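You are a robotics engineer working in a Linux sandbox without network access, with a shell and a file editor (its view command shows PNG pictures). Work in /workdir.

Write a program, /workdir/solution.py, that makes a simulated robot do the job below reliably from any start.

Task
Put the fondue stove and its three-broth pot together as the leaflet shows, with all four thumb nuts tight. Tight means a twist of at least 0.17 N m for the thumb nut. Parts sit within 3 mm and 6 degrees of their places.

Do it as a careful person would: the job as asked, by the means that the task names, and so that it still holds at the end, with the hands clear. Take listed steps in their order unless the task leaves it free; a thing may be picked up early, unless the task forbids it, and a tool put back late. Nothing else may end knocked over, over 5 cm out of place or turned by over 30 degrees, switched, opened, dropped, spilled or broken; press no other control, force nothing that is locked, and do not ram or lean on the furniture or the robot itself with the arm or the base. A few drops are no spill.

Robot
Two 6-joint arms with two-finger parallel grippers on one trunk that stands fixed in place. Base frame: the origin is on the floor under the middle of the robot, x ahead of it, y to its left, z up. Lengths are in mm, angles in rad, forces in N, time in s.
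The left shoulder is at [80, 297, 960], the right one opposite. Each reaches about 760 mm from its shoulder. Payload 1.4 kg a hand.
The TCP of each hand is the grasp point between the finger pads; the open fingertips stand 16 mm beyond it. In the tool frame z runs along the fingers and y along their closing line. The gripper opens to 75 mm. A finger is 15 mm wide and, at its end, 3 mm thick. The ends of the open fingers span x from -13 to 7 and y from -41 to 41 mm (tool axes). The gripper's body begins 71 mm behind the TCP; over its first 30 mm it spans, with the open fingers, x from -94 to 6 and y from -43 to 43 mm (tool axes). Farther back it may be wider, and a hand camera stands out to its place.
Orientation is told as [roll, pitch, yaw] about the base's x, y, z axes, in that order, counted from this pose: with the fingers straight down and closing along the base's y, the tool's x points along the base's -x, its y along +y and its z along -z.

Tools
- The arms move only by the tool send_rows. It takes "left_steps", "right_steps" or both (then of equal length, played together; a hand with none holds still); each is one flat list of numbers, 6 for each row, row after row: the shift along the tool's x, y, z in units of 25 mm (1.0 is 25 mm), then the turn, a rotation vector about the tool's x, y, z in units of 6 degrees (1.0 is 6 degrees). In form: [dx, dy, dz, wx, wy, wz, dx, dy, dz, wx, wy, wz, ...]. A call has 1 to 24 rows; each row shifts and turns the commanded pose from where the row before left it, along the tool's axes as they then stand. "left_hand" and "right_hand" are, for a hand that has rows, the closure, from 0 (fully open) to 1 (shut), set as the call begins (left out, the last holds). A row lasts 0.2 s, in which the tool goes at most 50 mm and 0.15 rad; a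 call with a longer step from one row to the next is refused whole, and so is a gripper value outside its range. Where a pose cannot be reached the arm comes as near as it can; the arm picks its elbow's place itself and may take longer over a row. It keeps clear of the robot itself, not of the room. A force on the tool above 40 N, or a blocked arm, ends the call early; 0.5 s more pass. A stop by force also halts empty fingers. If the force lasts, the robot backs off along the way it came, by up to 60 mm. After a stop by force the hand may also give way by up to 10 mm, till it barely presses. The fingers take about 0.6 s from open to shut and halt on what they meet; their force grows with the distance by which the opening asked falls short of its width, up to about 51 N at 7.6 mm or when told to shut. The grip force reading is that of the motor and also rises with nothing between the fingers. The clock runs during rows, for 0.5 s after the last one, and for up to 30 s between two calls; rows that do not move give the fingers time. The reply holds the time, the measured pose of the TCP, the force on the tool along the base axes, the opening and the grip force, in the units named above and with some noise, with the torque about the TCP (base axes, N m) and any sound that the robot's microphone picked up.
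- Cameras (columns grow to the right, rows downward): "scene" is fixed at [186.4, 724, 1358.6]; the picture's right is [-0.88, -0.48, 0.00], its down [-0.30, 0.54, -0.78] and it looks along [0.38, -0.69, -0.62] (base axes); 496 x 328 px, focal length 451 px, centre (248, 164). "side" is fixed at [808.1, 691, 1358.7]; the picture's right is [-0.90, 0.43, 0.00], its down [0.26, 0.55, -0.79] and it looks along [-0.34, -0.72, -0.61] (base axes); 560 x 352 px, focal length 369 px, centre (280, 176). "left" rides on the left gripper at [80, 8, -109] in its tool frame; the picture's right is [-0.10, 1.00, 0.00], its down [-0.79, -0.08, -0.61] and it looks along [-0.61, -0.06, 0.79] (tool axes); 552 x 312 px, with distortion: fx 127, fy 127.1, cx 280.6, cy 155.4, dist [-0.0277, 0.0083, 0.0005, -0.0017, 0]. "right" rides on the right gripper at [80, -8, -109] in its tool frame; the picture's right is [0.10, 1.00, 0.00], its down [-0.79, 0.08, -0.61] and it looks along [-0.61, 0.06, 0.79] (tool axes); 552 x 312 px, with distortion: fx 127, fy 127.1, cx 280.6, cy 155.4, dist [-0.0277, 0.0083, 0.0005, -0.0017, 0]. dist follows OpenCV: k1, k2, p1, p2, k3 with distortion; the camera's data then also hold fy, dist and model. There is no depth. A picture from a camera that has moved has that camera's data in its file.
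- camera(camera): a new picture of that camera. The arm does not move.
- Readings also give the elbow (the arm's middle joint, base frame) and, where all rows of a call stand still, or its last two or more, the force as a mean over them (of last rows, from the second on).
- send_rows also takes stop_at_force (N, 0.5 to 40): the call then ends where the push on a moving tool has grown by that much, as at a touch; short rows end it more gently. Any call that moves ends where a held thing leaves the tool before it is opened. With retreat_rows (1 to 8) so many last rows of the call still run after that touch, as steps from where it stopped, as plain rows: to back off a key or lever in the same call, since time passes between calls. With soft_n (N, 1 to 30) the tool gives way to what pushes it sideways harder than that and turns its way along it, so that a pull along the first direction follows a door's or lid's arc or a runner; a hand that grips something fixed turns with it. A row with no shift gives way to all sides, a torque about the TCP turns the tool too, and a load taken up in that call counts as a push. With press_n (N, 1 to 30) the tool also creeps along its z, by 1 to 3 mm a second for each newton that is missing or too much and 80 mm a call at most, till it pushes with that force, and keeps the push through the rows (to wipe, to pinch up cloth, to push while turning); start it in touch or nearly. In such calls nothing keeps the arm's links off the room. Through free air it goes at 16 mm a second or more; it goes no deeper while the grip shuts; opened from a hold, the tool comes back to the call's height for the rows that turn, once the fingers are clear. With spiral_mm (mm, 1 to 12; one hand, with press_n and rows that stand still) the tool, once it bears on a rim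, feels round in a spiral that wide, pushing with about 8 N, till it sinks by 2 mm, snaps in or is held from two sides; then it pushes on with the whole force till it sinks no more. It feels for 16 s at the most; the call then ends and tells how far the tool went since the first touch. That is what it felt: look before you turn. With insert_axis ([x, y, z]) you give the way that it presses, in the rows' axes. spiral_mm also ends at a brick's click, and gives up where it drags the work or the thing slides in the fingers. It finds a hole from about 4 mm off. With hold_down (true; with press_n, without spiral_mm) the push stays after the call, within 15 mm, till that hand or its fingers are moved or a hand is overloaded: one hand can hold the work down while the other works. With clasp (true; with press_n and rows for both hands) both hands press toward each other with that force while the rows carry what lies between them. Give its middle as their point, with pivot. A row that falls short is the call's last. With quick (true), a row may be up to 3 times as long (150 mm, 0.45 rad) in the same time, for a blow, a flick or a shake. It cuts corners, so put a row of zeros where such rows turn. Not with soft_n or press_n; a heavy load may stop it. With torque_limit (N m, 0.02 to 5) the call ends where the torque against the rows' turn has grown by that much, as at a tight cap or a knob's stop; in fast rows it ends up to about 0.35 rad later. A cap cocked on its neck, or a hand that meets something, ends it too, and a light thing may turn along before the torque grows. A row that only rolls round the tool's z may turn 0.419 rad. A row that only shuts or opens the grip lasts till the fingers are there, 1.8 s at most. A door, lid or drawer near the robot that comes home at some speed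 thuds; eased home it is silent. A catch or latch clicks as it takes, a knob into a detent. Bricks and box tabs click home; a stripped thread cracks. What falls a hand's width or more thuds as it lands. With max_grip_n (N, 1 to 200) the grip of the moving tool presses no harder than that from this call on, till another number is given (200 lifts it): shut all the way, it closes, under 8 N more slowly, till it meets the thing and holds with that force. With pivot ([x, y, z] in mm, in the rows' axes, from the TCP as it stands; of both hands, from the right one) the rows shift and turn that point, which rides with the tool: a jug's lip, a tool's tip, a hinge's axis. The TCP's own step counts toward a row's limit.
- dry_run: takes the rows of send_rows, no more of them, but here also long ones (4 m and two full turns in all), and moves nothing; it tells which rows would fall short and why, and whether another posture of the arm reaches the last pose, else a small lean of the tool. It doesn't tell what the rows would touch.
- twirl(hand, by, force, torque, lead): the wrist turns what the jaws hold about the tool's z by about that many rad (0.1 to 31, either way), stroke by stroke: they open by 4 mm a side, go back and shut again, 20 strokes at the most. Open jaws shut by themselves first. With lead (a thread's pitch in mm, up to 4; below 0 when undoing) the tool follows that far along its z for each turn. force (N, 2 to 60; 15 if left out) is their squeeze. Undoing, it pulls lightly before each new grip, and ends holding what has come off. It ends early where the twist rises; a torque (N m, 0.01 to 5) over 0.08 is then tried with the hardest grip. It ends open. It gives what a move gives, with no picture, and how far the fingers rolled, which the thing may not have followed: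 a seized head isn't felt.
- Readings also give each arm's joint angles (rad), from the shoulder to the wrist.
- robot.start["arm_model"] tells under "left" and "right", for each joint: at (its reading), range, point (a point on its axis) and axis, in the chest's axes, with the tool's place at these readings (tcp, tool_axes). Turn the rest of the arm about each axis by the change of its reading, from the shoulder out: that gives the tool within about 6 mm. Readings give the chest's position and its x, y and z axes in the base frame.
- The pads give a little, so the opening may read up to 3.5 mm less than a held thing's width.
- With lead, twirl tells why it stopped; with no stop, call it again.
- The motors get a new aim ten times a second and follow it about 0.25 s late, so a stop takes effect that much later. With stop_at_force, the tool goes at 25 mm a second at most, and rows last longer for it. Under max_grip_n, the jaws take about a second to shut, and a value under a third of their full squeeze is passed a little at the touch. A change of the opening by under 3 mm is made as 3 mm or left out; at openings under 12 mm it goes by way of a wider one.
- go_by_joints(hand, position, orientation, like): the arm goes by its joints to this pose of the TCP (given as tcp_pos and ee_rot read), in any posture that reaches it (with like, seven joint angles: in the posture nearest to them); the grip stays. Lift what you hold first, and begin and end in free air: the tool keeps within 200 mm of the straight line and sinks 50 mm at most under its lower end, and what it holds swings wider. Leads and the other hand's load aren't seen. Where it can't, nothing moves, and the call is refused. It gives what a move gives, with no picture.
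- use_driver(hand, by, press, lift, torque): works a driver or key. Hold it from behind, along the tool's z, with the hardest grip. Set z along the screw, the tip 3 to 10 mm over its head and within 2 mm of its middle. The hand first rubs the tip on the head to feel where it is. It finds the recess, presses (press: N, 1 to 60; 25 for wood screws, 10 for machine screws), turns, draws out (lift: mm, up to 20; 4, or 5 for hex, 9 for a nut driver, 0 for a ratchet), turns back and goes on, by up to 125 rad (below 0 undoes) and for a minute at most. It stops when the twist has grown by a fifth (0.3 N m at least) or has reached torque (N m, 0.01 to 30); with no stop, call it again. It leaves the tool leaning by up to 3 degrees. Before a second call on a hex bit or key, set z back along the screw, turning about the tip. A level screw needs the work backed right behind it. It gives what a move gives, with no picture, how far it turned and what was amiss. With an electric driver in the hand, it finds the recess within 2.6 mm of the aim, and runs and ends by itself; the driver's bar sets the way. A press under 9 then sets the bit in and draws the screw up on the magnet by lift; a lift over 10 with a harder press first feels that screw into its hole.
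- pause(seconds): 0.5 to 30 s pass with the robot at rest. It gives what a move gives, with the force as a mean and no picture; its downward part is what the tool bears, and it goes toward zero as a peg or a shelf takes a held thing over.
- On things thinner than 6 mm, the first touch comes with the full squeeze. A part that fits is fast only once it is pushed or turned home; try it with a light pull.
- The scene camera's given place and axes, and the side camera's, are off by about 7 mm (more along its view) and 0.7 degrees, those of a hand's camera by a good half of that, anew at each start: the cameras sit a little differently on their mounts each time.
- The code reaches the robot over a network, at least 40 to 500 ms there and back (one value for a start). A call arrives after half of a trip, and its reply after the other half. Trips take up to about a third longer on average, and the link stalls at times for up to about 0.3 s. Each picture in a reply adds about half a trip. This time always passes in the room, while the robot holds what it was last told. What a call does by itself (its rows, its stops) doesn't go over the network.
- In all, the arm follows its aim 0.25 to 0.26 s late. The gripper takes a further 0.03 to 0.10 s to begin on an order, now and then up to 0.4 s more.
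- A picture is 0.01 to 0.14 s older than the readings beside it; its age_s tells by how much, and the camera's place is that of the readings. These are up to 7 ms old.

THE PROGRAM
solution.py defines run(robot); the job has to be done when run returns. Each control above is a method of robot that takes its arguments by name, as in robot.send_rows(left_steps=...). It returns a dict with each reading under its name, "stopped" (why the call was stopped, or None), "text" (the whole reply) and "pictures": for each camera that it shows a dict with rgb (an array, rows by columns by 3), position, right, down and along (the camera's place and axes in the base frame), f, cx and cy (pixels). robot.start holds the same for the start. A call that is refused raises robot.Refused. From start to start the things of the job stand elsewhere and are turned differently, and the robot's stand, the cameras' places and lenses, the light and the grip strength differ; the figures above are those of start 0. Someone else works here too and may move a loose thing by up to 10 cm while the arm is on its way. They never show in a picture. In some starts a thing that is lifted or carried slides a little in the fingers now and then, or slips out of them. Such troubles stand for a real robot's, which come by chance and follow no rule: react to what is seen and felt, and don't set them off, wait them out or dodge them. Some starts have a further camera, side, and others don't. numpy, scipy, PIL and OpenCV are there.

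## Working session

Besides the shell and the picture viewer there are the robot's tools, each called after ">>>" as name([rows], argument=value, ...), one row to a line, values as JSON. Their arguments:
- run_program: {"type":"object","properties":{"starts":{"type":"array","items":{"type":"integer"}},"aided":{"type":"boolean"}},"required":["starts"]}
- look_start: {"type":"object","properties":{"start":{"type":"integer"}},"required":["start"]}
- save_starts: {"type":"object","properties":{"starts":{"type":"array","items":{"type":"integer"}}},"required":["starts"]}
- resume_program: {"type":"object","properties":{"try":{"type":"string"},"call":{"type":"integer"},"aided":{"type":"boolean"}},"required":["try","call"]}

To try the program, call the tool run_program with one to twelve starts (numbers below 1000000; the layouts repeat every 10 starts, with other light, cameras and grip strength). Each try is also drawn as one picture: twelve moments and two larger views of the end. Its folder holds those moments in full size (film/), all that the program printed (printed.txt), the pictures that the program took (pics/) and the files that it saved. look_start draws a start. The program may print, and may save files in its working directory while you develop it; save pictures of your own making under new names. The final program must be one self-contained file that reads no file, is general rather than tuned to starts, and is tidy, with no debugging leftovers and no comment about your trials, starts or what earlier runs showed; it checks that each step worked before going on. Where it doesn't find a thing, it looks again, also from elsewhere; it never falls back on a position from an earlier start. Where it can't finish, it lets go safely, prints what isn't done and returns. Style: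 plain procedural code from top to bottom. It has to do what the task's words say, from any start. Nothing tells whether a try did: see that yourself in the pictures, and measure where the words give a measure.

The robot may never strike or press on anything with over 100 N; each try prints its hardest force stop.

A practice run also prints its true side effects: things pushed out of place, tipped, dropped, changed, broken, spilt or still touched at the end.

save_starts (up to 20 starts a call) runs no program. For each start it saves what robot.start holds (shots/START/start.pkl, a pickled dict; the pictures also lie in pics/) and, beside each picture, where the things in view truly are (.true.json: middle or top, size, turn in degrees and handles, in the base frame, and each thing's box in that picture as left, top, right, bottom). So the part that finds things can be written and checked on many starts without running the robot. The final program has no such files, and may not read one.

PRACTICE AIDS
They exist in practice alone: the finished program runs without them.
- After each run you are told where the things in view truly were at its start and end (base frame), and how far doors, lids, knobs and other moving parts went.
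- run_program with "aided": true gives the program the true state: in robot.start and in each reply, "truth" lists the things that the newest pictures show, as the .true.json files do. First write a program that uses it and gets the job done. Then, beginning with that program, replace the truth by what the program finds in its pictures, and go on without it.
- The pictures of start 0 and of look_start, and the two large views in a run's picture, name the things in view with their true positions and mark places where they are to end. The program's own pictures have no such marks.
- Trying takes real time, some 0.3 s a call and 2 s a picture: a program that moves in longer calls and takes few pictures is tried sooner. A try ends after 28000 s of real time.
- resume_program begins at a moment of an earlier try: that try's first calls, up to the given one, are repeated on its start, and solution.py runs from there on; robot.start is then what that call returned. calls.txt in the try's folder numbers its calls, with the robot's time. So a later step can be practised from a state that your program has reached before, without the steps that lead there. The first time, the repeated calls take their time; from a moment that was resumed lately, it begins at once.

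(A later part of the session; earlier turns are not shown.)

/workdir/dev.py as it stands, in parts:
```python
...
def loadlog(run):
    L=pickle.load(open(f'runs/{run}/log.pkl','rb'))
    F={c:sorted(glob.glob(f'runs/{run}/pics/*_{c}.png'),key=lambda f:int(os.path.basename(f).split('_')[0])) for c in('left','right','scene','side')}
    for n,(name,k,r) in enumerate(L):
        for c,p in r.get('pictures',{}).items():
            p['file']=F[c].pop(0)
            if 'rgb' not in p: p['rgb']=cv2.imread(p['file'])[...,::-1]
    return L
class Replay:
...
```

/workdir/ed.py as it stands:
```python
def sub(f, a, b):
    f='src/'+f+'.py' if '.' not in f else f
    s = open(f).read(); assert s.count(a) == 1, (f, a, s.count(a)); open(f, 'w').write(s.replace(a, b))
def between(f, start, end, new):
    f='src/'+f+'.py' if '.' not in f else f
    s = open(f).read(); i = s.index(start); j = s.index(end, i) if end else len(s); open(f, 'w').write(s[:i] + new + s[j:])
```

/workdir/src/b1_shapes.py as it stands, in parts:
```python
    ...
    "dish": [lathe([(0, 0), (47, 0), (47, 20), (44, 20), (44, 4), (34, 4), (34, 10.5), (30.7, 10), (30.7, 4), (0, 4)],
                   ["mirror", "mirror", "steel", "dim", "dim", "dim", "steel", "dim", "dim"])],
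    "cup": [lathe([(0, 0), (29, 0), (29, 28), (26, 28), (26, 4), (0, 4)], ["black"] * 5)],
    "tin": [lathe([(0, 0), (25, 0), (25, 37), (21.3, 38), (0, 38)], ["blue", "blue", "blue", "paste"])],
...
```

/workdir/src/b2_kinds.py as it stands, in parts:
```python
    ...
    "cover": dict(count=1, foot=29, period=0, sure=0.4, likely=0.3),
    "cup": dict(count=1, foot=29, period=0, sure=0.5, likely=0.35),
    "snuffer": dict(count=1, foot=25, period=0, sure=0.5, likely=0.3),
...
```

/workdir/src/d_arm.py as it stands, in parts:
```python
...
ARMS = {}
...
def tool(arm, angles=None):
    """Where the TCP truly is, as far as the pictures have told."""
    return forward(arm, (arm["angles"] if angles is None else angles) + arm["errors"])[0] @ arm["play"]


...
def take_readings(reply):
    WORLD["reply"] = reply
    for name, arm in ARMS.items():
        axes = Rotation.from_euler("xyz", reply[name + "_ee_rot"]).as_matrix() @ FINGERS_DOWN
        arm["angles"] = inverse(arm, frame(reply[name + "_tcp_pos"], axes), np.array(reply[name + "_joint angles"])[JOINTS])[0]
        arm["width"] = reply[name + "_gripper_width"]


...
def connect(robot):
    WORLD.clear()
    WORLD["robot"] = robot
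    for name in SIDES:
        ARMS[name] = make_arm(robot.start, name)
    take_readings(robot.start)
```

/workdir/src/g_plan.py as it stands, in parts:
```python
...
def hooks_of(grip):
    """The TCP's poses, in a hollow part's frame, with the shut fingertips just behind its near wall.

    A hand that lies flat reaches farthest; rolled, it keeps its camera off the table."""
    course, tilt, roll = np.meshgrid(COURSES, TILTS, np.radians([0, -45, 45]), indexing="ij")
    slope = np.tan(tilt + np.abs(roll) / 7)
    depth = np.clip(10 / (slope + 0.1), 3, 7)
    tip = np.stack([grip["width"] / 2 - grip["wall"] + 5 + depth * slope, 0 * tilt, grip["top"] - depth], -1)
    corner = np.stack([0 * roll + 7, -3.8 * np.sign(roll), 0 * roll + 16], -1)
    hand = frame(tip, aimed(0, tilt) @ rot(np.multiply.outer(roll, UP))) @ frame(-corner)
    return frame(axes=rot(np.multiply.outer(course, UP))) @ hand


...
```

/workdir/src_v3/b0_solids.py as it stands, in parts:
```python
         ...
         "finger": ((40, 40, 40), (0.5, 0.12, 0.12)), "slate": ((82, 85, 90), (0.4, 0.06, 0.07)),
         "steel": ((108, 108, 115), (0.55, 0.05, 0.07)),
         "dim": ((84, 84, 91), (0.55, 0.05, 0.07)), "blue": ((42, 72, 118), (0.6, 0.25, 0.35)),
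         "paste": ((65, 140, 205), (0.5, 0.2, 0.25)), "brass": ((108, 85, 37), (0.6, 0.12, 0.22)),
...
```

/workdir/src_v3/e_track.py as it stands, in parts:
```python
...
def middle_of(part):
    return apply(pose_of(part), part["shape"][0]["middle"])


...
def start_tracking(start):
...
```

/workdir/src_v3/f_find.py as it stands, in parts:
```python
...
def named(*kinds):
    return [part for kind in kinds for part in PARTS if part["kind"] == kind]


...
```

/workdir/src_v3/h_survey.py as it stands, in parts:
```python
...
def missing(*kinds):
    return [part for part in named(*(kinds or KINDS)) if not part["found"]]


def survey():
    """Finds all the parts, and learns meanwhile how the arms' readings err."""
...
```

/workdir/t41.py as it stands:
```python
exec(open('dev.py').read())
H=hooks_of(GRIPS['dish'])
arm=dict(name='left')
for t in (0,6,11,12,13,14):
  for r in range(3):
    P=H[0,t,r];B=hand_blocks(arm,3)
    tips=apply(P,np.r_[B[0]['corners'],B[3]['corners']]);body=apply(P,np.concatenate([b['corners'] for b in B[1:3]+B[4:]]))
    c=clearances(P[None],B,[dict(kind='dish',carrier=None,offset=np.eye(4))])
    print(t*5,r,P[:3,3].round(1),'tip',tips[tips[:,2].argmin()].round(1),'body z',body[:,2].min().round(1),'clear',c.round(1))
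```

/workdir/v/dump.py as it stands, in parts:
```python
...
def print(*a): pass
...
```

```bash
cd /workdir && export OMP_NUM_THREADS=1 OPENBLAS_NUM_THREADS=1; sed -i 's/np.radians(\[0, -45, 45\])/np.radians([0, -55, 55])/; s/np.abs(roll) \/ 7/np.abs(roll) \/ 7/' src/g_plan.py; python t41.py | tail -9; sed -i 's/def hook(plan): plan\[.part.\]\[.offset.\]=plan\[.goal.\]/def hook(plan): plan["part"]["offset"]=plan["goal"]/' t13.py; (python t13.py 0 1 2 3 4 > v/a.txt 2>&1 &) ; python t13.py 5 6 7 8 9 > v/b.txt 2>&1; sleep 20; cat v/a.txt v/b.txt | cut -c1-900
```

```text
60 0 [-39.9   0.   28.6] tip [-29.5  -1.5  14.5] body z -4.5 clear [[2.2]]
60 1 [-39.7   3.6  30.3] tip [-29.4   0.   16.1] body z 17.9 clear [[1.8]]
60 2 [-39.7  -3.6  30.3] tip [-29.4   0.   16.1] body z 18.3 clear [[1.8]]
65 0 [-41.    0.   28.7] tip [-29.4  -1.5  15.5] body z -18.1 clear [[1.9]]
65 1 [-40.8   3.6  30.2] tip [-29.3   0.   17. ] body z 7.5 clear [[1.5]]
65 2 [-40.8  -3.6  30.2] tip [-29.3   0.   17. ] body z 12.0 clear [[1.5]]
70 0 [-42.    0.   28.5] tip [-29.4  -1.5  16.5] body z -31.5 clear [[1.5]]
70 1 [-37.7   3.6  29.2] tip [-25.1   0.   17. ] body z -5.4 clear [[0.9]]
70 2 [-37.7  -3.6  29.2] tip [-25.1   0.   17. ] body z 4.8 clear [[0.9]]
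0 dis L 4.5 t45 | cup R 3.7 t25 | tin R 2.4 t35 | cov L 2.1 t40 | snu R 3.1 t40 | leg L 1.0 t55 | leg R 1.0 t55 | leg L 0.7 t35 | leg L 0.7 t45 | rin L 0.8 t40 | nut R 1.9 t45 | [l span 70 t45 c6.9]| nut R 1.6 t45 | [r span 100 t45 c5.6]| nut L 1.3 t40 | [l span 120 t25 c3.6]| pot R 0.8 t35 | div R 0.8 t50 | gua R 1.3 t40  18s
1 draw base 645 [601   0] [-42   0   0]| TROUBLE  | dis L 5.4 t45 | cup L 3.9 t35 | tin R 2.5 t35 | cov L 1.9 t35 | snu L 3.8 t30 | leg L 1.2 t55 | leg R 1.1 t55 | leg L 0.7 t30 | leg L 0.7 t45 | rin L 0.9 t40 | nut L 1.8 t45 | [l span 80 t45 c6.3]| nut L 3.1 t50 | [r span 80 t45 c6.3]| nut L 1.1 t25 | [l span 120 t20 c3.4]| pot R 0.9 t40 | div R 0.9 t55 | gua R 1.4 t45  15s
2 draw base 692 [651   0] [-30   0   0]| TROUBLE  | dis L 5.8 t45 | cup L 4.9 t40 | tin R 3.2 t45 | cov L 7.4 t45 | snu L 3.7 t45 | leg L 1.4 t60 | leg R 1.4 t60 | leg L 0.7 t40 | leg L 0.8 t50 | rin L 1.3 t45 | nut L 3.2 t50 | [l span 50 t70 c9.5]| park nut [419 112] L 4.4 t20 | nut R 3.2 t50 | [r span 50 t70 c9.5]| nut L 1.2 t35 | [l span 110 t35 c4.2]| pot R 2.8 t55 | div R 1.2 t65 | gua R 1.8 t50  19s
3 draw base 702 [ 651 -100] [-42  -9   0]| TROUBLE  | dis L 9.8 t50 | cup R 3.9 t35 | tin R 2.5 t35 | cov R 1.9 t35 | snu R 3.2 t40 | leg L 2.7 t65 | leg R 2.9 t60 | leg L 0.8 t45 | leg L 1.2 t60 | rin L 2.4 t50 | nut R 2.7 t50 | [r span 30 t50 c9.7]| nut R 2.2 t45 | [r span 60 t45 c7.1]| nut L 1.3 t40 | [r span 110 t35 c4.7]| pot R 1.6 t50 | div R 1.2 t60 | gua R 1.3 t45  14s
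4 draw base 657 [ 601 -100] [-30 -27   0]| TROUBLE  | dis L 5.4 t45 | cup R 4.2 t30 | tin R 2.4 t30 | cov R 1.8 t25 | park snuffer [422  78] L 5.0 t10 | snu R 3.2 t40 | leg R 1.1 t50 | leg R 0.9 t50 | leg L 0.7 t45 | leg L 1.1 t60 | rin L 2.1 t50 | nut R 1.6 t45 | [r span 70 t45 c6.2]| nut R 2.0 t45 | [r span 100 t45 c5.4]| nut L 1.3 t40 | [r span 120 t25 c4.0]| pot R 0.9 t35 | div R 0.6 t50 | gua R 1.3 t40  20s
5 draw base 644 [ 601 -150] [-33 -27   0]| TROUBLE  | park dish [411 -71] L 6.3 t35 | dis R 4.1 t25 | cup R 3.8 t35 | tin R 2.5 t35 | cov R 1.8 t25 | snu R 3.2 t40 | leg R 1.0 t50 | leg R 0.8 t45 | leg L 0.8 t50 | leg R 1.3 t60 | rin R 2.1 t50 | nut R 1.5 t40 | [r span 80 t45 c5.6]| nut R 1.3 t40 | [r span 110 t45 c5.2]| nut L 1.4 t40 | [r span 120 t20 c3.7]| pot R 1.1 t40 | div R 0.6 t45 | gua R 1.2 t35  19s
6 dis L 4.1 t25 | cup R 3.6 t25 | tin R 2.4 t25 | cov L 1.9 t35 | snu R 3.6 t40 | leg L 0.9 t45 | leg R 0.8 t45 | leg L 0.7 t30 | leg R 0.7 t40 | rin L 0.7 t30 | nut R 1.5 t45 | [r span 90 t45 c5.2]| nut L 2.4 t50 | [r span 120 t35 c4.7]| nut L 1.1 t25 | [l span 120 t20 c3.3]| pot R 0.8 t30 | div R 0.8 t45 | gua R 1.2 t35  19s
7 draw base 661 [601 -50] [-36  21   0]| TROUBLE  | dis L 6.0 t45 | cup R 3.9 t40 | tin L 2.7 t40 | cov R 2.0 t40 | snu L 3.2 t40 | leg L 1.1 t55 | leg R 2.8 t65 | leg L 0.7 t35 | leg L 0.7 t45 | rin L 1.0 t40 | nut L 1.9 t45 | [l span 70 t45 c7.1]| nut R 1.8 t45 | [r span 80 t45 c6.2]| nut L 1.1 t25 | [l span 120 t25 c3.6]| pot R 1.4 t45 | div R 0.8 t50 | gua R 1.3 t45  14s
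8 draw base 661 [601 -50] [-42   9   0]| TROUBLE  | hook dish [744 278] L 13.5 t60 | park leg [519 186] L 7.5 t45 | dis L 7.1 t50 | cup R 3.8 t40 | tin R 2.5 t35 | cov L 2.1 t40 | snu L 5.4 t35 | leg L 1.1 t55 | leg R 1.1 t55 | leg L 0.7 t35 | leg L 0.7 t45 | rin L 1.3 t45 | nut L 2.0 t45 | [l span 70 t45 c7.1]| nut R 1.6 t45 | [r span 90 t45 c5.8]| nut L 1.1 t25 | [l span 120 t25 c3.6]| pot R 1.2 t45 | div R 0.7 t50 | gua R 1.3 t45  38s
9 dis L 4.4 t45 | cup R 3.5 t15 | tin R 2.3 t25 | cov R 1.7 t25 | snu R 3.1 t15 | leg R 0.9 t45 | leg R 1.0 t55 | leg L 1.2 t50 | leg L 0.9 t55 | rin L 0.8 t35 | nut R 1.3 t40 | [r span 100 t40 c4.9]| nut R 1.2 t30 | [r span 120 t30 c4.4]| nut L 1.1 t25 | [l span 120 t25 c3.5]| pot R 0.7 t30 | div R 0.6 t40 | gua R 1.2 t35  16s
```

```bash
cd /workdir && export OMP_NUM_THREADS=1 OPENBLAS_NUM_THREADS=1; cat src/f_find.py | sed -n 1,75p; cat > t42.py <<'EOF'
# replay surveys of a batch and print finder scores and errors
exec(open('dev.py').read())
def note(*a): pass
kinds=sys.argv[2].split(',')
for d in sorted(glob.glob(f'runs/{sys.argv[1]}*')):
    L=loadlog(d[5:]);L=[x for x in L if x[0]!='go_by_joints'];R=Replay(L);connect(R);start_tracking(R.start)
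    for a in ARMS.values(): a['told']=tool(a)
    def play(orders,opening=None,**o):
        while L[R.n+1][0]=='send_rows': R.n+=1;take_readings(L[R.n][2])
    survey()
    print(d[-2:],' '.join(f"{p['kind'][:3]} {p['score']*100:.0f} {middle_of(p)[:2].round()}" for p in named(*kinds)),[p['kind'] for p in missing()],flush=True)
EOF
time python t42.py 015 cup,dish,divider,guard,snuffer
```

```text
< truncated: earlier output is in /tmp/bash_jobs.1000/8ae3a08e871c/stdout >
re(owner < 0, 1e4, depth).reshape(pixels.shape[:2])


def rate(view, shape, pose, shifts):
    """How well a view shows the shape at the pose under each of the shifts, and how much the view counts there."""
    eye = view["pose"][:3, 3]
    scores, counts = np.zeros(len(shifts)), np.zeros(len(shifts))
    places = apply(pose, shape[0]["middle"]) + shifts
    tiles = np.where(within(view, project(view, places), 4), np.round(unit(places - eye) * 4) @ [1, 10, 100], np.nan)
    for tile in np.unique(tiles[np.isfinite(tiles)]):
        own = np.flatnonzero(tiles == tile)
        middle = shifts[own[np.argmin(norm(shifts[own] - shifts[own].mean(0)))]]
        edges = expected_edges({**view, "blinds": []}, [{"shape": shape, "pose": shifted(pose, middle)}], [0])
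        total = edges["worth"].sum()
        if total < 2:
            continue
        picks = np.searchsorted(np.cumsum(edges["worth"]), (np.arange(28) + 0.5) / 28 * total)
        edges = {key: value[picks] for key, value in edges.items()}
        points = edges["world"] + (shifts[own] - middle)[:, None]
        pixels = project(view, points)
        sides = [np.clip(np.round(pixels + k * edges["normal"]).astype(int), 0, view["size"] - 1) for k in (-1.6, 1.6)]
        low, high = (view["tones"][side[..., 1], side[..., 0]] for side in sides)
        strength = contrast((high - low) / (25 + (high[..., :1] + low[..., :1]) / 2), edges["change"], edges["vague"])
        like = [view["likeness"][side[..., 1], side[..., 0], look] for side, look in zip(sides, edges["looks"].T)]
        like = np.where(edges["outward"] > 0, like[0], np.where(edges["outward"] < 0, like[1], np.minimum(*like))) \
            * (0.5 + 0.5 * np.minimum(*like))
        cells = (sides[0] + 2) // 4
        open_ = within(view, pixels) & (view["free"][cells[..., 1], cells[..., 0]] > norm(points - eye) - 5)
        shown = np.clip((strength - 0.03) / 0.17, 0, 1) * (0.25 + 0.75 * like)
        scores[own] = (shown * open_).sum(1) / np.maximum(open_.sum(1), 1)
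        counts[own] = open_.mean(1) ** 2 * min(1.0, total / 15) * (300 / max(norm(places[own[0]] - eye), 200))
    return scores, counts


def vote(views, shape, pose, shifts):
    scores, counts = np.array([rate(view, shape, pose, shifts) for view in views]).swapaxes(0, 1)
    return (scores * counts).sum(0) / (counts.sum(0) + 0.12 * len(views) ** 0.7)


def lattice(low, high, step):
    """Level shifts on a grid."""
    x, y = np.meshgrid(np.arange(low[0], high[0] + 0.01, step), np.arange(low[1], high[1] + 0.01, step))
    return np.stack([x.ravel(), y.ravel(), np.zeros(x.size)], 1)


def yaws_of(period, step):
    return np.arange(-period / 2, period / 2, step) * DEG if period else [0]


def seek(part, views, low, high, rest, period):
    """Yields again and again the best score and pose that are left for a part in the attitude rest."""
    foot, body = KINDS[part["kind"]]["foot"], part["shape"][:1]
    plain = "profile" in body[0] and lean_of(rest) < 0.1
    shifts = lattice(low, high, 4)
    scores = np.max([vote(views, body, upright(0, 0, 0, yaw) @ rest, shifts) for yaw in yaws_of(0 if plain else period, 12)], 0)
30 cup 62 [ 379. -113.] dis 49 [667. 320.] div 57 [ 391. -420.] gua 42 [ 403. -240.] snu 63 [375. 148.] []
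31 cup 69 [437. -52.] dis 45 [702. 392.] div 55 [ 409. -364.] gua 48 [ 453. -189.] snu 64 [531. 269.] []
32 cup 74 [493.  27.] dis 45 [703. 387.] div 59 [ 609. -360.] gua 46 [ 549. -196.] snu 66 [435. 199.] []
33 cup 64 [ 491. -132.] dis 41 [733. 289.] div 54 [ 515. -455.] gua 38 [ 513. -284.] snu 66 [425. 189.] []
34 cup 68 [ 453. -145.] dis 46 [709. 297.] div 57 [ 498. -444.] gua 40 [ 507. -287.] snu 53 [501. 329.] []
35 cup 67 [ 434. -223.] dis 44 [630. 241.] div 49 [ 467. -540.] gua 39 [ 495. -369.] snu 60 [410.  76.] []
36 cup 67 [ 343. -125.] dis 47 [574. 317.] div 50 [ 314. -433.] gua 39 [ 358. -247.] snu 56 [305. 164.] []
37 cup 66 [ 435. -108.] dis 40 [741. 324.] div 48 [ 435. -404.] gua 44 [ 449. -239.] snu 62 [411. 131.] []
Still running in the background as job /tmp/bash_jobs.1000/8ae3a08e871c (pid 8216).
```

```bash
cd /workdir; J=/tmp/bash_jobs.1000/8ae3a08e871c; cat $J/rc 2>/dev/null; tail -4 $J/stdout; tail -5 $J/stderr; head -32 src/f_find.py; ps aux | grep t42 | head -3
```

```text
0
36 cup 67 [ 343. -125.] dis 47 [574. 317.] div 50 [ 314. -433.] gua 39 [ 358. -247.] snu 56 [305. 164.] []
37 cup 66 [ 435. -108.] dis 40 [741. 324.] div 48 [ 435. -404.] gua 44 [ 449. -239.] snu 62 [411. 131.] []
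38 cup 65 [ 435. -117.] dis 41 [798. 296.] div 57 [ 493. -411.] gua 43 [ 477. -248.] snu 63 [487. 283.] []
39 cup 53 [ 314. -164.] dis 54 [525. 260.] div 46 [ 342. -452.] gua 46 [ 339. -292.] snu 63 [345. 105.] []

real	11m50.737s
user	11m48.271s
sys	0m2.048s

# ---------------------------------------------------------------- finding parts

STANDING = upright(0, 0, TABLE)
LYING = frame((-40, 0, TABLE + 11), rot((0, 90 * DEG, 0)))


def shades(colours, table):
    """Log brightness against the table's, and two hues that do not depend on the light."""
    return np.concatenate([np.log((colours[..., :1] + 8) / (table + 8)), colours[..., 1:] / (colours[..., :1] + 12)], -1)


def prepare(view):
    """Works out how like each look each pixel is, and how far the view is free of the known things."""
    if "likeness" not in view:
        seen = shades(view["tones"], np.percentile(view["tones"][..., 0], 75))
        off = np.sum(((seen[:, :, None] - shades(TONES, 160)) / SPREADS) ** 2, -1)
        view["likeness"] = (1 / (1 + off ** 2 / 4)).astype(np.float32)
    pixels = np.stack(np.meshgrid(*(np.arange(0, size + 3, 4) for size in view["size"])), -1)
    depth, _, owner = trace(scene_for(view) + view["blinds"], view["pose"][:3, 3], rays(view, pixels.reshape(-1, 2)))
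    view["free"] = np.where(owner < 0, 1e4, depth).reshape(pixels.shape[:2])


def rate(view, shape, pose, shifts):
    """How well a view shows the shape at the pose under each of the shifts, and how much the view counts there."""
    eye = view["pose"][:3, 3]
    scores, counts = np.zeros(len(shifts)), np.zeros(len(shifts))
    places = apply(pose, shape[0]["middle"]) + shifts
    tiles = np.where(within(view, project(view, places), 4), np.round(unit(places - eye) * 4) @ [1, 10, 100], np.nan)
    for tile in np.unique(tiles[np.isfinite(tiles)]):
        own = np.flatnonzero(tiles == tile)
        middle = shifts[own[np.argmin(norm(shifts[own] - shifts[own].mean(0)))]]
agent     8246  0.0  0.0   4320  2668 ?        S    04:21   0:00 grep t42
```

```bash
cd /workdir && export OMP_NUM_THREADS=1 OPENBLAS_NUM_THREADS=1; python - <<'EOF'
exec(open('ed.py').read())
sub('b0_solids','''         "steel": ((108, 108, 115), (0.55, 0.05, 0.07)),
''','''         "steel": ((108, 108, 115), (0.55, 0.05, 0.07)), "shade": ((44, 44, 47), (0.9, 0.06, 0.08)),
         "pit": ((10, 10, 10), (0.8, 0.15, 0.15)),
''')
sub('b1_shapes','''["mirror", "mirror", "steel", "dim", "dim", "dim", "steel", "dim", "dim"]''','''["mirror", "mirror", "steel", "shade", "shade", "shade", "steel", "shade", "shade"]''')
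sub('b1_shapes','''(26, 4), (0, 4)], ["black"] * 5)]''','''(26, 4), (0, 4)], ["black"] * 3 + ["pit"] * 2)]''')
EOF
(python t42.py '015_start3[37]' cup,dish,divider,guard,snuffer > v/a.txt 2>&1 &); python t42.py '015_start3[89]' cup,dish,divider,guard,snuffer; sleep 8; cat v/a.txt
```

```text
38 cup 60 [ 435. -119.] dis 42 [798. 296.] div 57 [ 493. -413.] gua 43 [ 477. -248.] snu 63 [489. 283.] []
39 cup 48 [ 314. -164.] dis 53 [525. 260.] div 47 [ 339. -449.] gua 46 [ 339. -293.] snu 63 [345. 105.] []
33 cup 62 [ 490. -131.] dis 41 [733. 289.] div 54 [ 515. -456.] gua 39 [ 513. -284.] snu 65 [425. 189.] []
37 cup 60 [ 435. -108.] dis 40 [741. 324.] div 48 [ 435. -404.] gua 43 [ 449. -239.] snu 61 [411. 131.] []
```

```bash
cd /workdir && sed -i 's/"cup": dict(count=1, foot=29, period=0, sure=0.5, likely=0.35)/"cup": dict(count=1, foot=29, period=0, sure=0.46, likely=0.33)/' src/b2_kinds.py && bash mk.sh && cp -r src src_v4; cat st.py; cat nt.sh; cat t37.py
```

```text
# st.py run [kinds]: one line per insertion
import sys,glob,re
rows={}
for f in sorted(glob.glob(f'runs/{sys.argv[1]}*/notes.txt')):
    s=re.search(r'start(\d+)',f)[1];cur=None
    for l in open(f):
        w=l.split();v=[float(x) for x in re.search(r'\[(.*?)\]',l)[1].split()] if len(w)>2 and w[1] in('probe','spiral','left') else None
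        if len(w)<2: continue
        if w[1]=='fit': cur=[f'{s}@{w[0]}'];rows.setdefault(w[2],[]).append(cur)
        elif w[1] in('park','hook','tighten'): cur=None
        elif cur is not None and v:
            if w[1]=='left': cur.append('L%.0f'%(v[0]**2+v[1]**2)**.5+('' if abs(v[2])<2.8 else 'z%.0f'%v[2]))
            else: cur.append(w[1][0]+'%.0f'%-v[2]+('' if (v[0]**2+v[1]**2)**.5<3 else 'o%.0f'%(v[0]**2+v[1]**2)**.5)+('' if (v[3]**2+v[4]**2)**.5<3 else 't%.0f'%(v[3]**2+v[4]**2)**.5))
        elif cur is not None and w[1]=='TROUBLE': cur.append('!');cur=None
for k,R in rows.items():
    if len(sys.argv)>2 and k not in sys.argv[2:]: continue
    easy=[r for r in R if len(r)==3 and r[1][0]=='p' and r[2][0]=='L' and '!' not in r];sp=[r for r in R if len(r)==4 and r[2][0]=='s' and r[3][0]=='L' and 't' not in r[2]]
    print(k,'direct',len(easy),'spiral',len(sp),'|',' | '.join(' '.join(r) for r in R if r not in easy and r not in sp and r[1:]!=['!']))
# nt.sh run from to [extra grep -v pattern]: compact notes
grep -v "hover\| at \| width\| shut\|regain\|stroke\|  seen\|lifted\|over \|above\|felt\|lower\|centred\|torque grew\|it sank${4:+\|$4}" runs/$1*/notes.txt | awk -v a=${2:-0} -v b=${3:-99999} '$1>=a && $1<=b' | sed 's/; the commanded pose is now the measured one//; s/stopped in row//; s/np.float64//g; s/\. / /g; s/\.\]/]/g' | awk '$2=="peck"{n++; next} $2=="down"{printf "[%d pecks] ", n; n=0; next} {print}' | cut -c1-125
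# t37.py run kind a b [ref]: estimate minus truth of a part (relative to ref part) in an aided run
exec(open('dev.py').read())
run=os.path.basename(glob.glob(f'runs/{sys.argv[1]}*')[0]);kind=sys.argv[2];ref=sys.argv[5] if len(sys.argv)>5 else None
L=pickle.load(open(f'runs/{run}/log.pkl','rb'));S=pickle.load(open(f'runs/{run}/seen.pkl','rb'))
def mid(k,P): K=SKINS[k];return apply(P,(K.min(0)+K.max(0))/2)
def diff(n,kind):
    T=[t for t in L[n][2].get('truth',[]) if NAMES.get(t['name'])==kind];E=[t for t in S[n]['things'] if t[0]==kind]
    if T and E: return min(((mid(kind,e[1])-t['centre'],e,t) for e in E for t in T),key=lambda x:norm(x[1][1][:3,3]-S[n]['tool'][:3,3])+norm(x[0])*3)
for n in sorted(S):
    if int(sys.argv[3])<=n<=int(sys.argv[4]):
        d=diff(n,kind);r=ref and diff(n,ref)
        if d: print(n,'%.2f/%.0f'%d[1][2:4],'err',(d[0]-(r[0] if r else 0)).round(1),'lean %.0f true %s'%(lean_of(d[1][1])/DEG,d[2].get('tilt')),'true',np.round(d[2]['centre'],1))
```

>>> run_program(starts=[48,43], aided=true)

```text
start 48: the program ran to its end; ended at 2151 s after 1279 calls; force stops 0; side effects: none; picture: runs/020_start48/film.png
truly, at the start (base frame, mm): steel drip dish middle [787.0, 295.0, 750.0], turned 12.0 degrees; black burner cup middle [428.0, -116.0, 754.0], turned 69.0 degrees; blue fuel tin middle [437.0, -22.0, 759.0], turned 110.0 degrees; brass flame cover middle [431.0, 62.0, 749.0], turned -90.0 degrees; snuffer lid middle [483.0, 282.0, 751.0], turned -47.0 degrees; wooden leg middle [555.0, 271.0, 780.0], turned -43.0 degrees; wooden leg middle [416.0, 304.0, 780.0], turned -163.0 degrees; wooden leg middle [664.0, 292.0, 780.0], turned -82.0 degrees; wooden leg middle [417.0, 189.0, 780.0], turned 123.0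 degrees; black support ring middle [708.0, 136.0, 745.0], turned 178.0 degrees; red enamel pot middle [705.0, -261.0, 785.0], turned -89.0 degrees; three-way divider middle [500.0, -401.0, 788.0], turned -62.0 degrees; splash guard middle [471.0, -245.0, 751.0], turned -90.0 degrees; thumb nut middle [512.0, 109.0, 746.0], turned -42.0 degrees; thumb nut middle [606.0, 299.0, 746.0], turned 69.0 degrees; thumb nut middle [411.0, 122.0, 746.0], turned 95.0 degrees
truly, at the end (base frame, mm): steel drip dish middle [557.0, -41.0, 762.0], turned -38.0 degrees; black burner cup middle [557.0, -42.0, 770.0], turned 129.0 degrees; blue fuel tin middle [557.0, -42.0, 779.0], turned 121.0 degrees; brass flame cover middle [557.0, -43.0, 793.0], turned -10.0 degrees; snuffer lid middle [558.0, -44.0, 810.0], turned -170.0 degrees; wooden leg middle [491.0, 26.0, 798.0], turned -96.0 degrees; wooden leg middle [490.0, -108.0, 798.0], turned 120.0 degrees; wooden leg middle [624.0, -108.0, 798.0], turned -63.0 degrees; wooden leg middle [624.0, 26.0, 798.0], turned 63.0 degrees; black support ring middle [558.0, -40.0, 843.0], turned -180.0 degrees; red enamel pot middle [559.0, -39.0, 885.0], turned -92.0 degrees; three-way divider middle [549.0, -26.0, 900.0], turned 30.0 degrees; splash guard middle [560.0, -39.0, 934.0], turned -128.0 degrees; thumb nut middle [490.0, 26.0, 854.0], turned -95.0 degrees; thumb nut middle [624.0, 27.0, 854.0], turned 28.0 degrees; thumb nut middle [625.0, -107.0, 854.0], turned 19.0 degrees
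The stove is put together.
DEV calls 1280 pics 256 real 4834 cpu 237

start 43: the program ran to its end; ended at 2936 s after 1619 calls; force stops 0; side effects: none; picture: runs/020_start43/film.png
truly, at the start (base frame, mm): steel drip dish middle [734.0, 280.0, 750.0], turned 174.0 degrees; black burner cup middle [485.0, -135.0, 754.0], turned -72.0 degrees; blue fuel tin middle [479.0, -19.0, 759.0], turned 108.0 degrees; brass flame cover middle [474.0, 89.0, 749.0], turned 136.0 degrees; snuffer lid middle [426.0, 185.0, 751.0], turned -15.0 degrees; wooden leg middle [507.0, 279.0, 780.0], turned -25.0 degrees; wooden leg middle [556.0, 318.0, 780.0], turned 57.0 degrees; wooden leg middle [636.0, 224.0, 780.0], turned -152.0 degrees; wooden leg middle [547.0, 229.0, 780.0], turned 160.0 degrees; black support ring middle [685.0, 101.0, 745.0], turned -85.0 degrees; red enamel pot middle [714.0, -343.0, 785.0], turned -70.0 degrees; three-way divider middle [510.0, -443.0, 788.0], turned -1.0 degrees; splash guard middle [509.0, -286.0, 751.0], turned -86.0 degrees; thumb nut middle [463.0, 325.0, 746.0], turned 8.0 degrees; thumb nut middle [526.0, 165.0, 746.0], turned 173.0 degrees; thumb nut middle [555.0, 83.0, 746.0], turned -26.0 degrees
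truly, at the end (base frame, mm): steel drip dish middle [613.0, -91.0, 762.0], turned 147.0 degrees; black burner cup middle [614.0, -90.0, 770.0], turned -71.0 degrees; blue fuel tin middle [615.0, -90.0, 779.0], turned 128.0 degrees; brass flame cover middle [615.0, -90.0, 793.0], turned 106.0 degrees; snuffer lid middle [616.0, -89.0, 810.0], turned -15.0 degrees; wooden leg middle [680.0, -24.0, 798.0], turned -92.0 degrees; wooden leg middle [546.0, -23.0, 798.0], turned -18.0 degrees; wooden leg middle [546.0, -157.0, 798.0], turned -151.0 degrees; wooden leg middle [680.0, -158.0, 798.0], turned 121.0 degrees; black support ring middle [614.0, -91.0, 843.0], turned -90.0 degrees; red enamel pot middle [613.0, -91.0, 885.0], turned -90.0 degrees; three-way divider middle [606.0, -76.0, 900.0], turned 29.0 degrees; splash guard middle [614.0, -91.0, 934.0], turned -134.0 degrees; thumb nut middle [546.0, -157.0, 854.0], turned -109.0 degrees; thumb nut middle [680.0, -158.0, 854.0], turned 102.0 degrees; thumb nut middle [681.0, -24.0, 854.0], turned -55.0 degrees
Trouble with the dish: the base has moved
Trouble with the cup: the cup was not where it had been
Trouble with the nut: stopped in row 8 (left hand): the arm was blocked (hand on something outside); the commanded pose is now the measured one
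Trouble with the nut: the fingers don't get round a nut
Trouble with the nut: the fingers don't get round a nut
The stove is put together.
DEV calls 1620 pics 287 real 6604 cpu 257
```

```bash
cd /workdir; python st.py 020; grep -n "TROUBLE\|STOP\|REACH\|tighten\| tight \|hook\|draw" runs/020_start43/notes.txt | grep -v "torque grew" | cut -c1-170; grep "TROUBLE\|REACH\|tighten\| tight \|hook\|draw" runs/020_start48/notes.txt | cut -c1-170
```

```text
dish direct 2 spiral 0 | 43@44 p-4o5 s1o3t4 p-3o4 s2 p-3o5 s3o4 p0 s2t3 p4o5 !
cup direct 2 spiral 0 | 
tin direct 2 spiral 0 | 
cover direct 2 spiral 0 | 
snuffer direct 2 spiral 0 | 
leg direct 5 spiral 3 | 
ring direct 2 spiral 0 | 
nut direct 2 spiral 4 | 48@699 p1 s4o6t3 L1 | 48@1012 p-0o5t5 s5t6 L1
pot direct 2 spiral 0 | 
divider direct 1 spiral 0 | 43@1523 p17 L3 L2
guard direct 2 spiral 0 | 
2:17 draw base 709 [656.7 -94.7 740. 0. 0. 0.] [-42. -9. 0.]
12:44  drawn base 0.88/206 [-38.7 -6.2 0.4] [616.4 -99.6 740. -0. 0. 1.1]
68:151 TROUBLE the base has moved 
96:201 TROUBLE the cup was not where it had been 
203:453 STOP stopped in row 2 (left hand): it sank and bears again, or is held from two sides; the commanded pose is now the measured one
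259:556 tighten left span 50 tilt 70 cost 9.8
273:605 STOP stopped in row 8 (left hand): the arm was blocked (hand on something outside); the commanded pose is now the measured one
274:605 TROUBLE stopped in row 8 (left hand): the arm was blocked (hand on something outside); the commanded pose is now the measured one 
275:609 tighten left span 40 tilt 65 cost 11.2
284:640 REACH  row 1 (row 1: the arm is stretched; short by 0.0 mm and 0.087 rad)
288:645 TROUBLE the fingers don't get round a nut 
289:648 tighten left span 40 tilt 70 cost 12.2
291:654 TROUBLE the fingers don't get round a nut 
292:657 tighten left span 40 tilt 70 cost 13.2
359:877  tight 6.52 nut 0.95/15 [67.3 67. 108.4]
373:905 STOP stopped in row 2 (right hand): it sank and bears again, or is held from two sides; the commanded pose is now the measured one
377:911 tighten right span 40 tilt 45 cost 9.2
460:1172  tight 6.05 nut 0.95/41 [67.1 -67.4 108.8]
472:1200 STOP stopped in row 2 (left hand): it sank and bears again, or is held from two sides; the commanded pose is now the measured one
476:1206 tighten left span 90 tilt 40 cost 4.9
523:1338  tight 6.06 nut 0.92/41 [-67. 67. 108.8]
537:1371 tighten right span 120 tilt 25 cost 3.9
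584:1487  tight 6.09 nut 1.00/31 [-67. -67.3 108.6]
598:1521 REACH  row 1 (row 1: the arm can't take that pose from this posture; short by 0.0 mm and 0.07 rad)
17 draw base 668 [607.3 -52. 740. 0. 0. 0.] [-42. 9. 0.]
43  drawn base 0.90/210 [-41.1 8.6 0.6] [566.5 -44.8 740. -0. 0. -0.5]
69 hook dish [750.1 286.2] left cost 9.9 tilt 60 
482 tighten right span 50 tilt 50 cost 7.5
699  tight 6.02 nut 0.94/31 [67.2 67.2 108.3]
733 tighten right span 90 tilt 45 cost 6.2
863  tight 6.02 nut 0.82/37 [67.2 -67. 109.2]
898 tighten left span 120 tilt 25 cost 3.9
1012  tight 6.03 nut 0.87/33 [-67.1 67.1 108.9]
1048 tighten right span 120 tilt 20 cost 3.5
1171  tight 6.04 nut 0.97/33 [-66.9 -67.1 109.]
```

View /workdir/runs/020_start43/film.png

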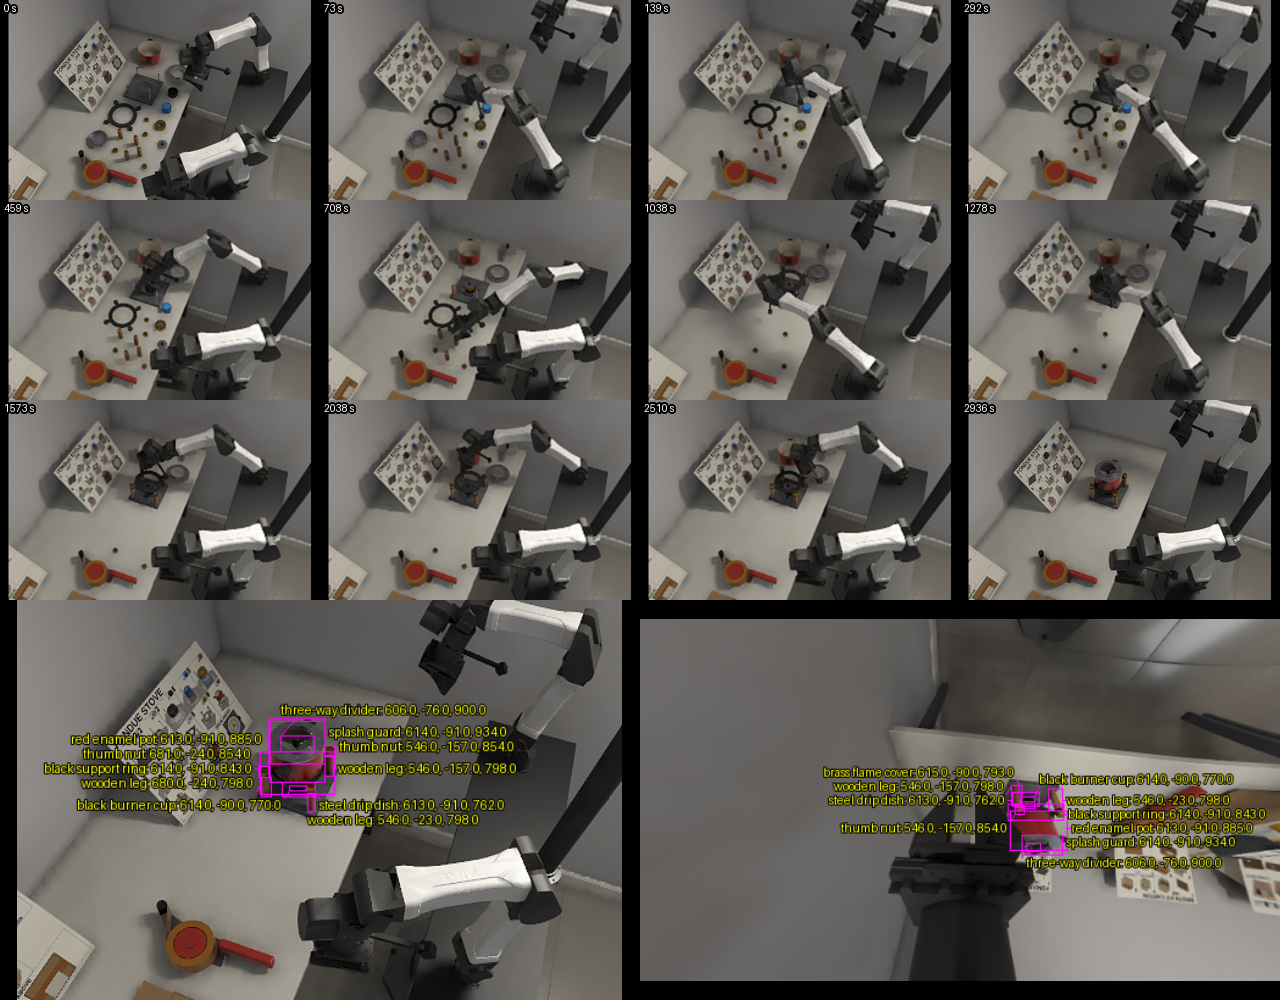

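```bash
cd /workdir && grep -h DEV runs/015*/printed.txt | tr '\n' ';'; ls -l --time-style=full-iso runs/020*/printed.txt | cut -c30-; sed -n 12,84p runs/020_start43/notes.txt | cut -c1-150
```

```text
DEV calls 1278 pics 282 real 4861 cpu 321;DEV calls 1145 pics 260 real 4499 cpu 289;DEV calls 82 pics 23 real 777 cpu 212;DEV calls 1875 pics 405 real 6217 cpu 630;DEV calls 594 pics 142 real 1536 cpu 214;DEV calls 1310 pics 292 real 5087 cpu 315;DEV calls 1596 pics 404 real 6502 cpu 757;DEV calls 795 pics 168 real 2571 cpu 243;DEV calls 1424 pics 347 real 4605 cpu 569;DEV calls 1630 pics 390 real 6647 cpu 653;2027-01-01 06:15:09.680126391 +0000 runs/020_start43/printed.txt
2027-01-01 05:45:39.214718767 +0000 runs/020_start48/printed.txt
44  drawn base 0.88/206 [-38.7 -6.2 0.4] [616.4 -99.6 740. -0. 0. 1.1]
44 fit dish [616.4 -99.6] left cost 8.8 tilt 50 
47  hover dish 0.72/211 [-0.6 2.4 -0.]
50  hover dish 0.80/146 [0.9 0.7 -0.]
54  at [-2.9 0. -0.3 -0.2 -0.3 0.1]
55  width 1.6 56.0
56   regain dish 0.34 0.66
56  shut dish 0.66/102 [4.4 3.2 -0.1 0.6 0.6 -0.1]
58   regain dish 0.69 0.78
58  lifted dish 0.69/93 [3.7 3. -0.6 0.3 0.6 0.4] 1.6 [-0.5, -0.9, -2.5]
61   regain base 0.41 0.64
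61  over dish 0.85/92 base 0.64/228 [-3. 2.6 14.4 0.3 0.7 -0.2]
63   regain base 0.49 0.69
64   above dish 0.78/92 [1. 0.3 10.3 0.1 0. 0.2]
71   sunk dish 0.78/92 [4.1 -2.6 4.1 -0.3 -0.7 0.1]
72   regain base 0.69 0.70
72  probe dish 0.81/85 [3.5 -3.1 4.3 -0.4 -0.7 -0.2]
73   felt dish 0.81/85 [-5. 0.2 -2.9 -1.1 -3.4 0.6]
74   regain dish 0.66 0.74
74   regain base 0.22 0.47
74  spiral dish 0.73/60 [-1.2 2.8 -0.7 -1.5 -3.3 1.2] base 0.47/198 [609.8 -99.4 0.5]
77   regain base 0.40 0.49
81   regain base 0.30 0.64
83   above dish 0.76/97 [2.3 -1.5 13.5 -0.2 -0.7 -0.]
90   sunk dish 0.76/97 [3.4 -2.7 3.2 -0.4 -0.5 0.2]
91   regain base 0.59 0.67
91  probe dish 0.83/93 [3.7 -2.5 3.4 -0.4 -0.6 0.2]
92   felt dish 0.83/93 [0.9 -1. -4.7 -2. -1.6 0.7]
93   regain base 0.60 0.59
93  spiral dish 0.80/87 [1.6 -1.5 -1.9 -2.4 -1.6 0.6] base 0.60/226 [615.4 -98.4 0.9]
96   regain base 0.44 0.44
101   above dish 0.77/99 [-0.6 1.4 7.9 0.2 0.3 0.1]
105   sunk dish 0.77/99 [5.3 -2.2 4.1 -0.3 -0.7 0.2]
106  probe dish 0.86/96 [4.5 -1.8 3.4 -0.4 -0.8 -0.]
107   felt dish 0.86/96 [-2.6 4.2 -3.8 -1. -2.1 -1.3]
108   regain base 0.59 0.64
108  spiral dish 0.87/91 [-1.4 3.6 -2.9 -1.3 -2.3 -1.] base 0.59/201 [615. -98.4 0.8]
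111   regain base 0.42 0.68
114   regain base 0.68 0.70
114   above dish 0.81/99 [-0.9 -0. 9.1 0.1 0.1 -0.1]
123   sunk dish 0.81/99 [1.3 0.1 -1.8 -0.2 0.5 0.4]
124   regain base 0.54 0.63
124  probe dish 0.91/95 [1.3 -0.8 -0.5 -0.4 0.3 0.1]
125   felt dish 0.91/95 [0.9 -0.3 -2.2 -2.1 0.7 0.4]
126   regain base 0.65 0.70
126  spiral dish 0.78/95 [1.2 -0.3 -1.5 -3. 0. 0.4] base 0.65/210 [614.6 -97.9 0.9]
129   regain base 0.49 0.64
133   regain base 0.40 0.70
135   above dish 0.79/88 [-3.1 2.6 5.2 0.2 0.1 0.1]
144   sunk dish 0.79/88 [0.1 0.6 -6.7 -0.4 -0.7 -0.6]
145   regain dish 0.40 0.88
145   regain base 0.66 0.68
145  probe dish 0.88/92 [0.9 -5.1 -4.2 -1.6 2.1 5.3]
147   centred dish 0.88/92 [0.6 -2.1 -5.2 -1.6 2.3 4.5]
151   regain base 0.13 0.28
151   find near base 0.26 [0. 0.] lean 0
151 TROUBLE the base has moved 
154   review leg [637.2 233.9 780.]
158   find near leg 0.65 [-2.7 -2.7] lean 0
163   search [('base', np.float64(0.47), [606.0, -95.0, 749.0])]
163 fit dish [606. -94.7] right cost 6.5 tilt 40 
165   regain dish 0.55 0.63
165  hover dish 0.55/133 [3.7 -5. 0.7]
167  hover dish 0.70/117 [3.6 -1.5 -0.3]
168  at [-0.9 -0.5 -0.3 -0.3 -0. -0.2]
169  width 3.1 55.7
170   regain dish 0.59 0.73
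170  shut dish 0.73/114 [-0.5 1.2 2.7 4. -2.1 2.1]
172   regain dish 0.68 0.67
172  lifted dish 0.68/138 [-0.8 1.3 2.4 3.5 -2.5 2.4] 2.8 [0.5, 1.3, -2.6]
174   regain dish 0.53 0.55
174   regain base 0.54 0.80
174  over dish 0.72/113 base 0.80/225 [-3.4 -3.4 24.5 -0.1 0.1 -2.3]
```

```bash
cd /workdir && python t37.py 020_start43 dish 44 200; sed -n 259,296p runs/020_start43/notes.txt | cut -c1-150
```

```text
44 0.23/2 err [0.  5.3 0. ] lean 0 true 0 true [734. 280. 750.]
47 0.72/211 err [-0.6  7.7  0. ] lean 0 true 0 true [734. 280. 750.]
50 0.80/146 err [0.3 8.4 0. ] lean 0 true 0 true [734. 280. 750.]
56 0.66/102 err [-3.  12.2  0.1] lean 0 true 1 true [738. 279. 752.]
58 0.78/98 err [-0.3  8.8  1.2] lean 0 true 0 true [734. 280. 780.]
61 0.85/92 err [3.4 8.8 1.4] lean 1 true 1 true [ 610. -104.  775.]
63 0.78/92 err [1.7 8.6 1.4] lean 0 true 0 true [ 613. -106.  776.]
72 0.82/86 err [2.6 9.3 0.3] lean 1 true 1 true [ 615. -111.  772.]
74 0.73/60 err [-1.9  7.6  2.3] lean 4 true 4 true [ 610. -104.  765.]
77 0.87/77 err [2.4 9.4 1.3] lean 4 true 4 true [ 610. -105.  773.]
81 0.76/97 err [ 4.4 10.9  1.5] lean 1 true 1 true [ 608. -109.  780.]
91 0.83/94 err [2.9 9.9 0.6] lean 1 true 1 true [ 616. -110.  771.]
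93 0.81/86 err [3.7 9.4 0.2] lean 3 true 4 true [ 613. -109.  766.]
96 0.79/92 err [2.6 8.6 2.1] lean 4 true 4 true [ 614. -109.  775.]
99 0.77/99 err [3.2 8.9 0.8] lean 0 true 1 true [ 613. -107.  779.]
106 0.86/96 err [3.5 9.1 0.4] lean 1 true 1 true [ 616. -109.  771.]
108 0.88/90 err [3.4 9.4 1.1] lean 3 true 3 true [ 610. -104.  764.]
111 0.79/95 err [3.4 9.2 1.1] lean 3 true 3 true [ 610. -104.  774.]
114 0.81/99 err [ 2.7 10.   0.2] lean 0 true 0 true [ 611. -108.  777.]
124 0.91/95 err [3.4 9.6 0.6] lean 1 true 1 true [ 612. -108.  767.]
126 0.79/96 err [2.8 9.3 0.5] lean 3 true 4 true [ 613. -107.  766.]
129 0.77/103 err [2.7 9.7 1.4] lean 3 true 3 true [ 612. -107.  772.]
133 0.79/88 err [5.8 8.7 0.9] lean 2 true 1 true [ 603. -102.  767.]
145 0.87/92 err [ 4.7  2.4 -0.1] lean 3 true 3 true [ 612. -105.  764.]
151 0.17/128 err [ 0.8 10.  -0. ] lean 0 true 0 true [ 612. -105.  762.]
156 0.56/96 err [2.5 6.1 1.1] lean 2 true 0 true [ 612. -105.  762.]
158 0.69/46 err [2.5 5.8 1.5] lean 2 true 0 true [ 612. -105.  762.]
160 0.52/38 err [2.6 5.7 1.5] lean 2 true 0 true [ 612. -105.  762.]
163 0.63/42 err [3.4 4.6 0.7] lean 2 true 0 true [ 612. -105.  762.]
165 0.63/134 err [-0.2  2.2  0.8] lean 2 true 0 true [ 612. -105.  762.]
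167 0.70/117 err [1.9 2.7 0. ] lean 1 true 0 true [ 612. -105.  762.]
170 0.73/114 err [ 4.2  2.9 -0.8] lean 2 true 3 true [ 611. -105.  764.]
172 0.67/136 err [3.3 4.3 0.4] lean 2 true 2 true [ 609. -108.  800.]
174 0.72/113 err [ 2.8  5.7 -0.5] lean 0 true 0 true [ 607. -106.  787.]
176 0.75/111 err [3.7 2.4 0.7] lean 0 true 0 true [ 609. -103.  778.]
188 0.86/99 err [3.1 4.1 0.1] lean 1 true 0 true [ 611. -105.  762.]
194 0.90/127 err [3.4 4.6 0.3] lean 1 true 0 true [ 611. -105.  762.]
196 0.87/37 err [3.8 5.2 0. ] lean 0 true 0 true [ 611. -105.  762.]
199 0.39/24 err [3.7 5.1 0. ] lean 0 true 0 true [ 611. -105.  762.]
556 tighten left span 50 tilt 70 cost 9.8
560   seen 0.0 nut 0.97/17 [67. 67. 114.7] base 0.76/34 [611.9 -98.5 2.1]
563   stroke 50 23.9 31.9 0.03 [-6.3, 1.4, 0.3]
567   stroke 49 23.9 31.9 0.01 [-5.3, -1.5, -2.6]
572   stroke 50 23.6 31.7 0.08 [-5.5, 0.5, 1.3]
574   seen 0.4 nut 0.95/18 [67.1 67. 114.3] base 0.81/72 [611.9 -97. 1.6]
577   stroke 50 24.2 32.9 -0.05 [-5.3, 0.6, 0.1]
581   stroke 50 23.9 28.0 -0.08 [-5.9, 1.5, -0.4]
583   seen 0.7 nut 0.83/17 [67.1 67. 114.1] base 0.86/71 [612.1 -98.9 0.7]
586   stroke 51 24.2 33.0 0.06 [-3.1, 1.5, 4.5]
592   stroke 51 23.6 27.8 0.04 [-3.1, 2.1, 5.2]
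594   seen 1.0 nut 0.95/19 [67.2 67.1 113.8] base 0.86/67 [613.4 -99.2 0.2]
597   stroke 49 23.6 29.9 0.05 [4.5, -2.5, 3.2]
603   stroke 49 23.6 30.3 0.08 [1.6, -0.2, 6.1]
605 STOP stopped in row 8 (left hand): the arm was blocked (hand on something outside); the commanded pose is now the measured one
605 TROUBLE stopped in row 8 (left hand): the arm was blocked (hand on something outside); the commanded pose is now the measured one 
609 tighten left span 40 tilt 65 cost 11.2
611   seen 1.2 nut 0.92/24 [67.2 67. 113.6] base 0.75/25 [616.4 -91.8 -0.9]
615   stroke 41 24.2 33.1 -0.03 [-3.4, 1.5, 0.8]
619   stroke 40 23.9 31.5 0.0 [-4.3, -0.3, -0.4]
623   stroke 41 23.9 27.5 0.03 [-5.1, 3.1, 7.0]
625   seen 1.6 nut 0.90/18 [67.2 67. 113.4] base 0.80/85 [617.7 -92.8 -1.1]
628   stroke 41 23.6 30.9 0.08 [-4.6, 2.5, 7.2]
633   stroke 41 23.9 31.0 0.07 [-5.5, 3.1, 8.2]
639   stroke 40 23.9 31.7 0.06 [-3.8, 2.6, 8.7]
640 REACH  row 1 (row 1: the arm is stretched; short by 0.0 mm and 0.087 rad)
right_tcp_pos: [283.0, -326.2, 1016.3
641   regain base 0.66 0.69
641   seen 1.9 nut 0.97/18 [67.2 67. 113.] base 0.66/77 [619.5 -92.8 -0.8]
645 TROUBLE the fingers don't get round a nut 
648 tighten left span 40 tilt 70 cost 12.2
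650   seen 1.9 nut 0.93/20 [67.2 67. 113.] base 0.73/32 [616.4 -92.8 -1.]
654 TROUBLE the fingers don't get round a nut 
657 tighten left span 40 tilt 70 cost 13.2
659   seen 1.9 nut 1.00/18 [67.2 67. 112.8] base 0.80/32 [616. -91.9 -0.9]
665   stroke 38 24.2 32.7 0.08 [-3.4, -0.3, -0.7]
671   stroke 39 23.6 31.4 0.06 [-4.7, 0.0, -0.6]
675   stroke 38 23.6 31.9 0.07 [-1.0, -2.1, -4.0]
```

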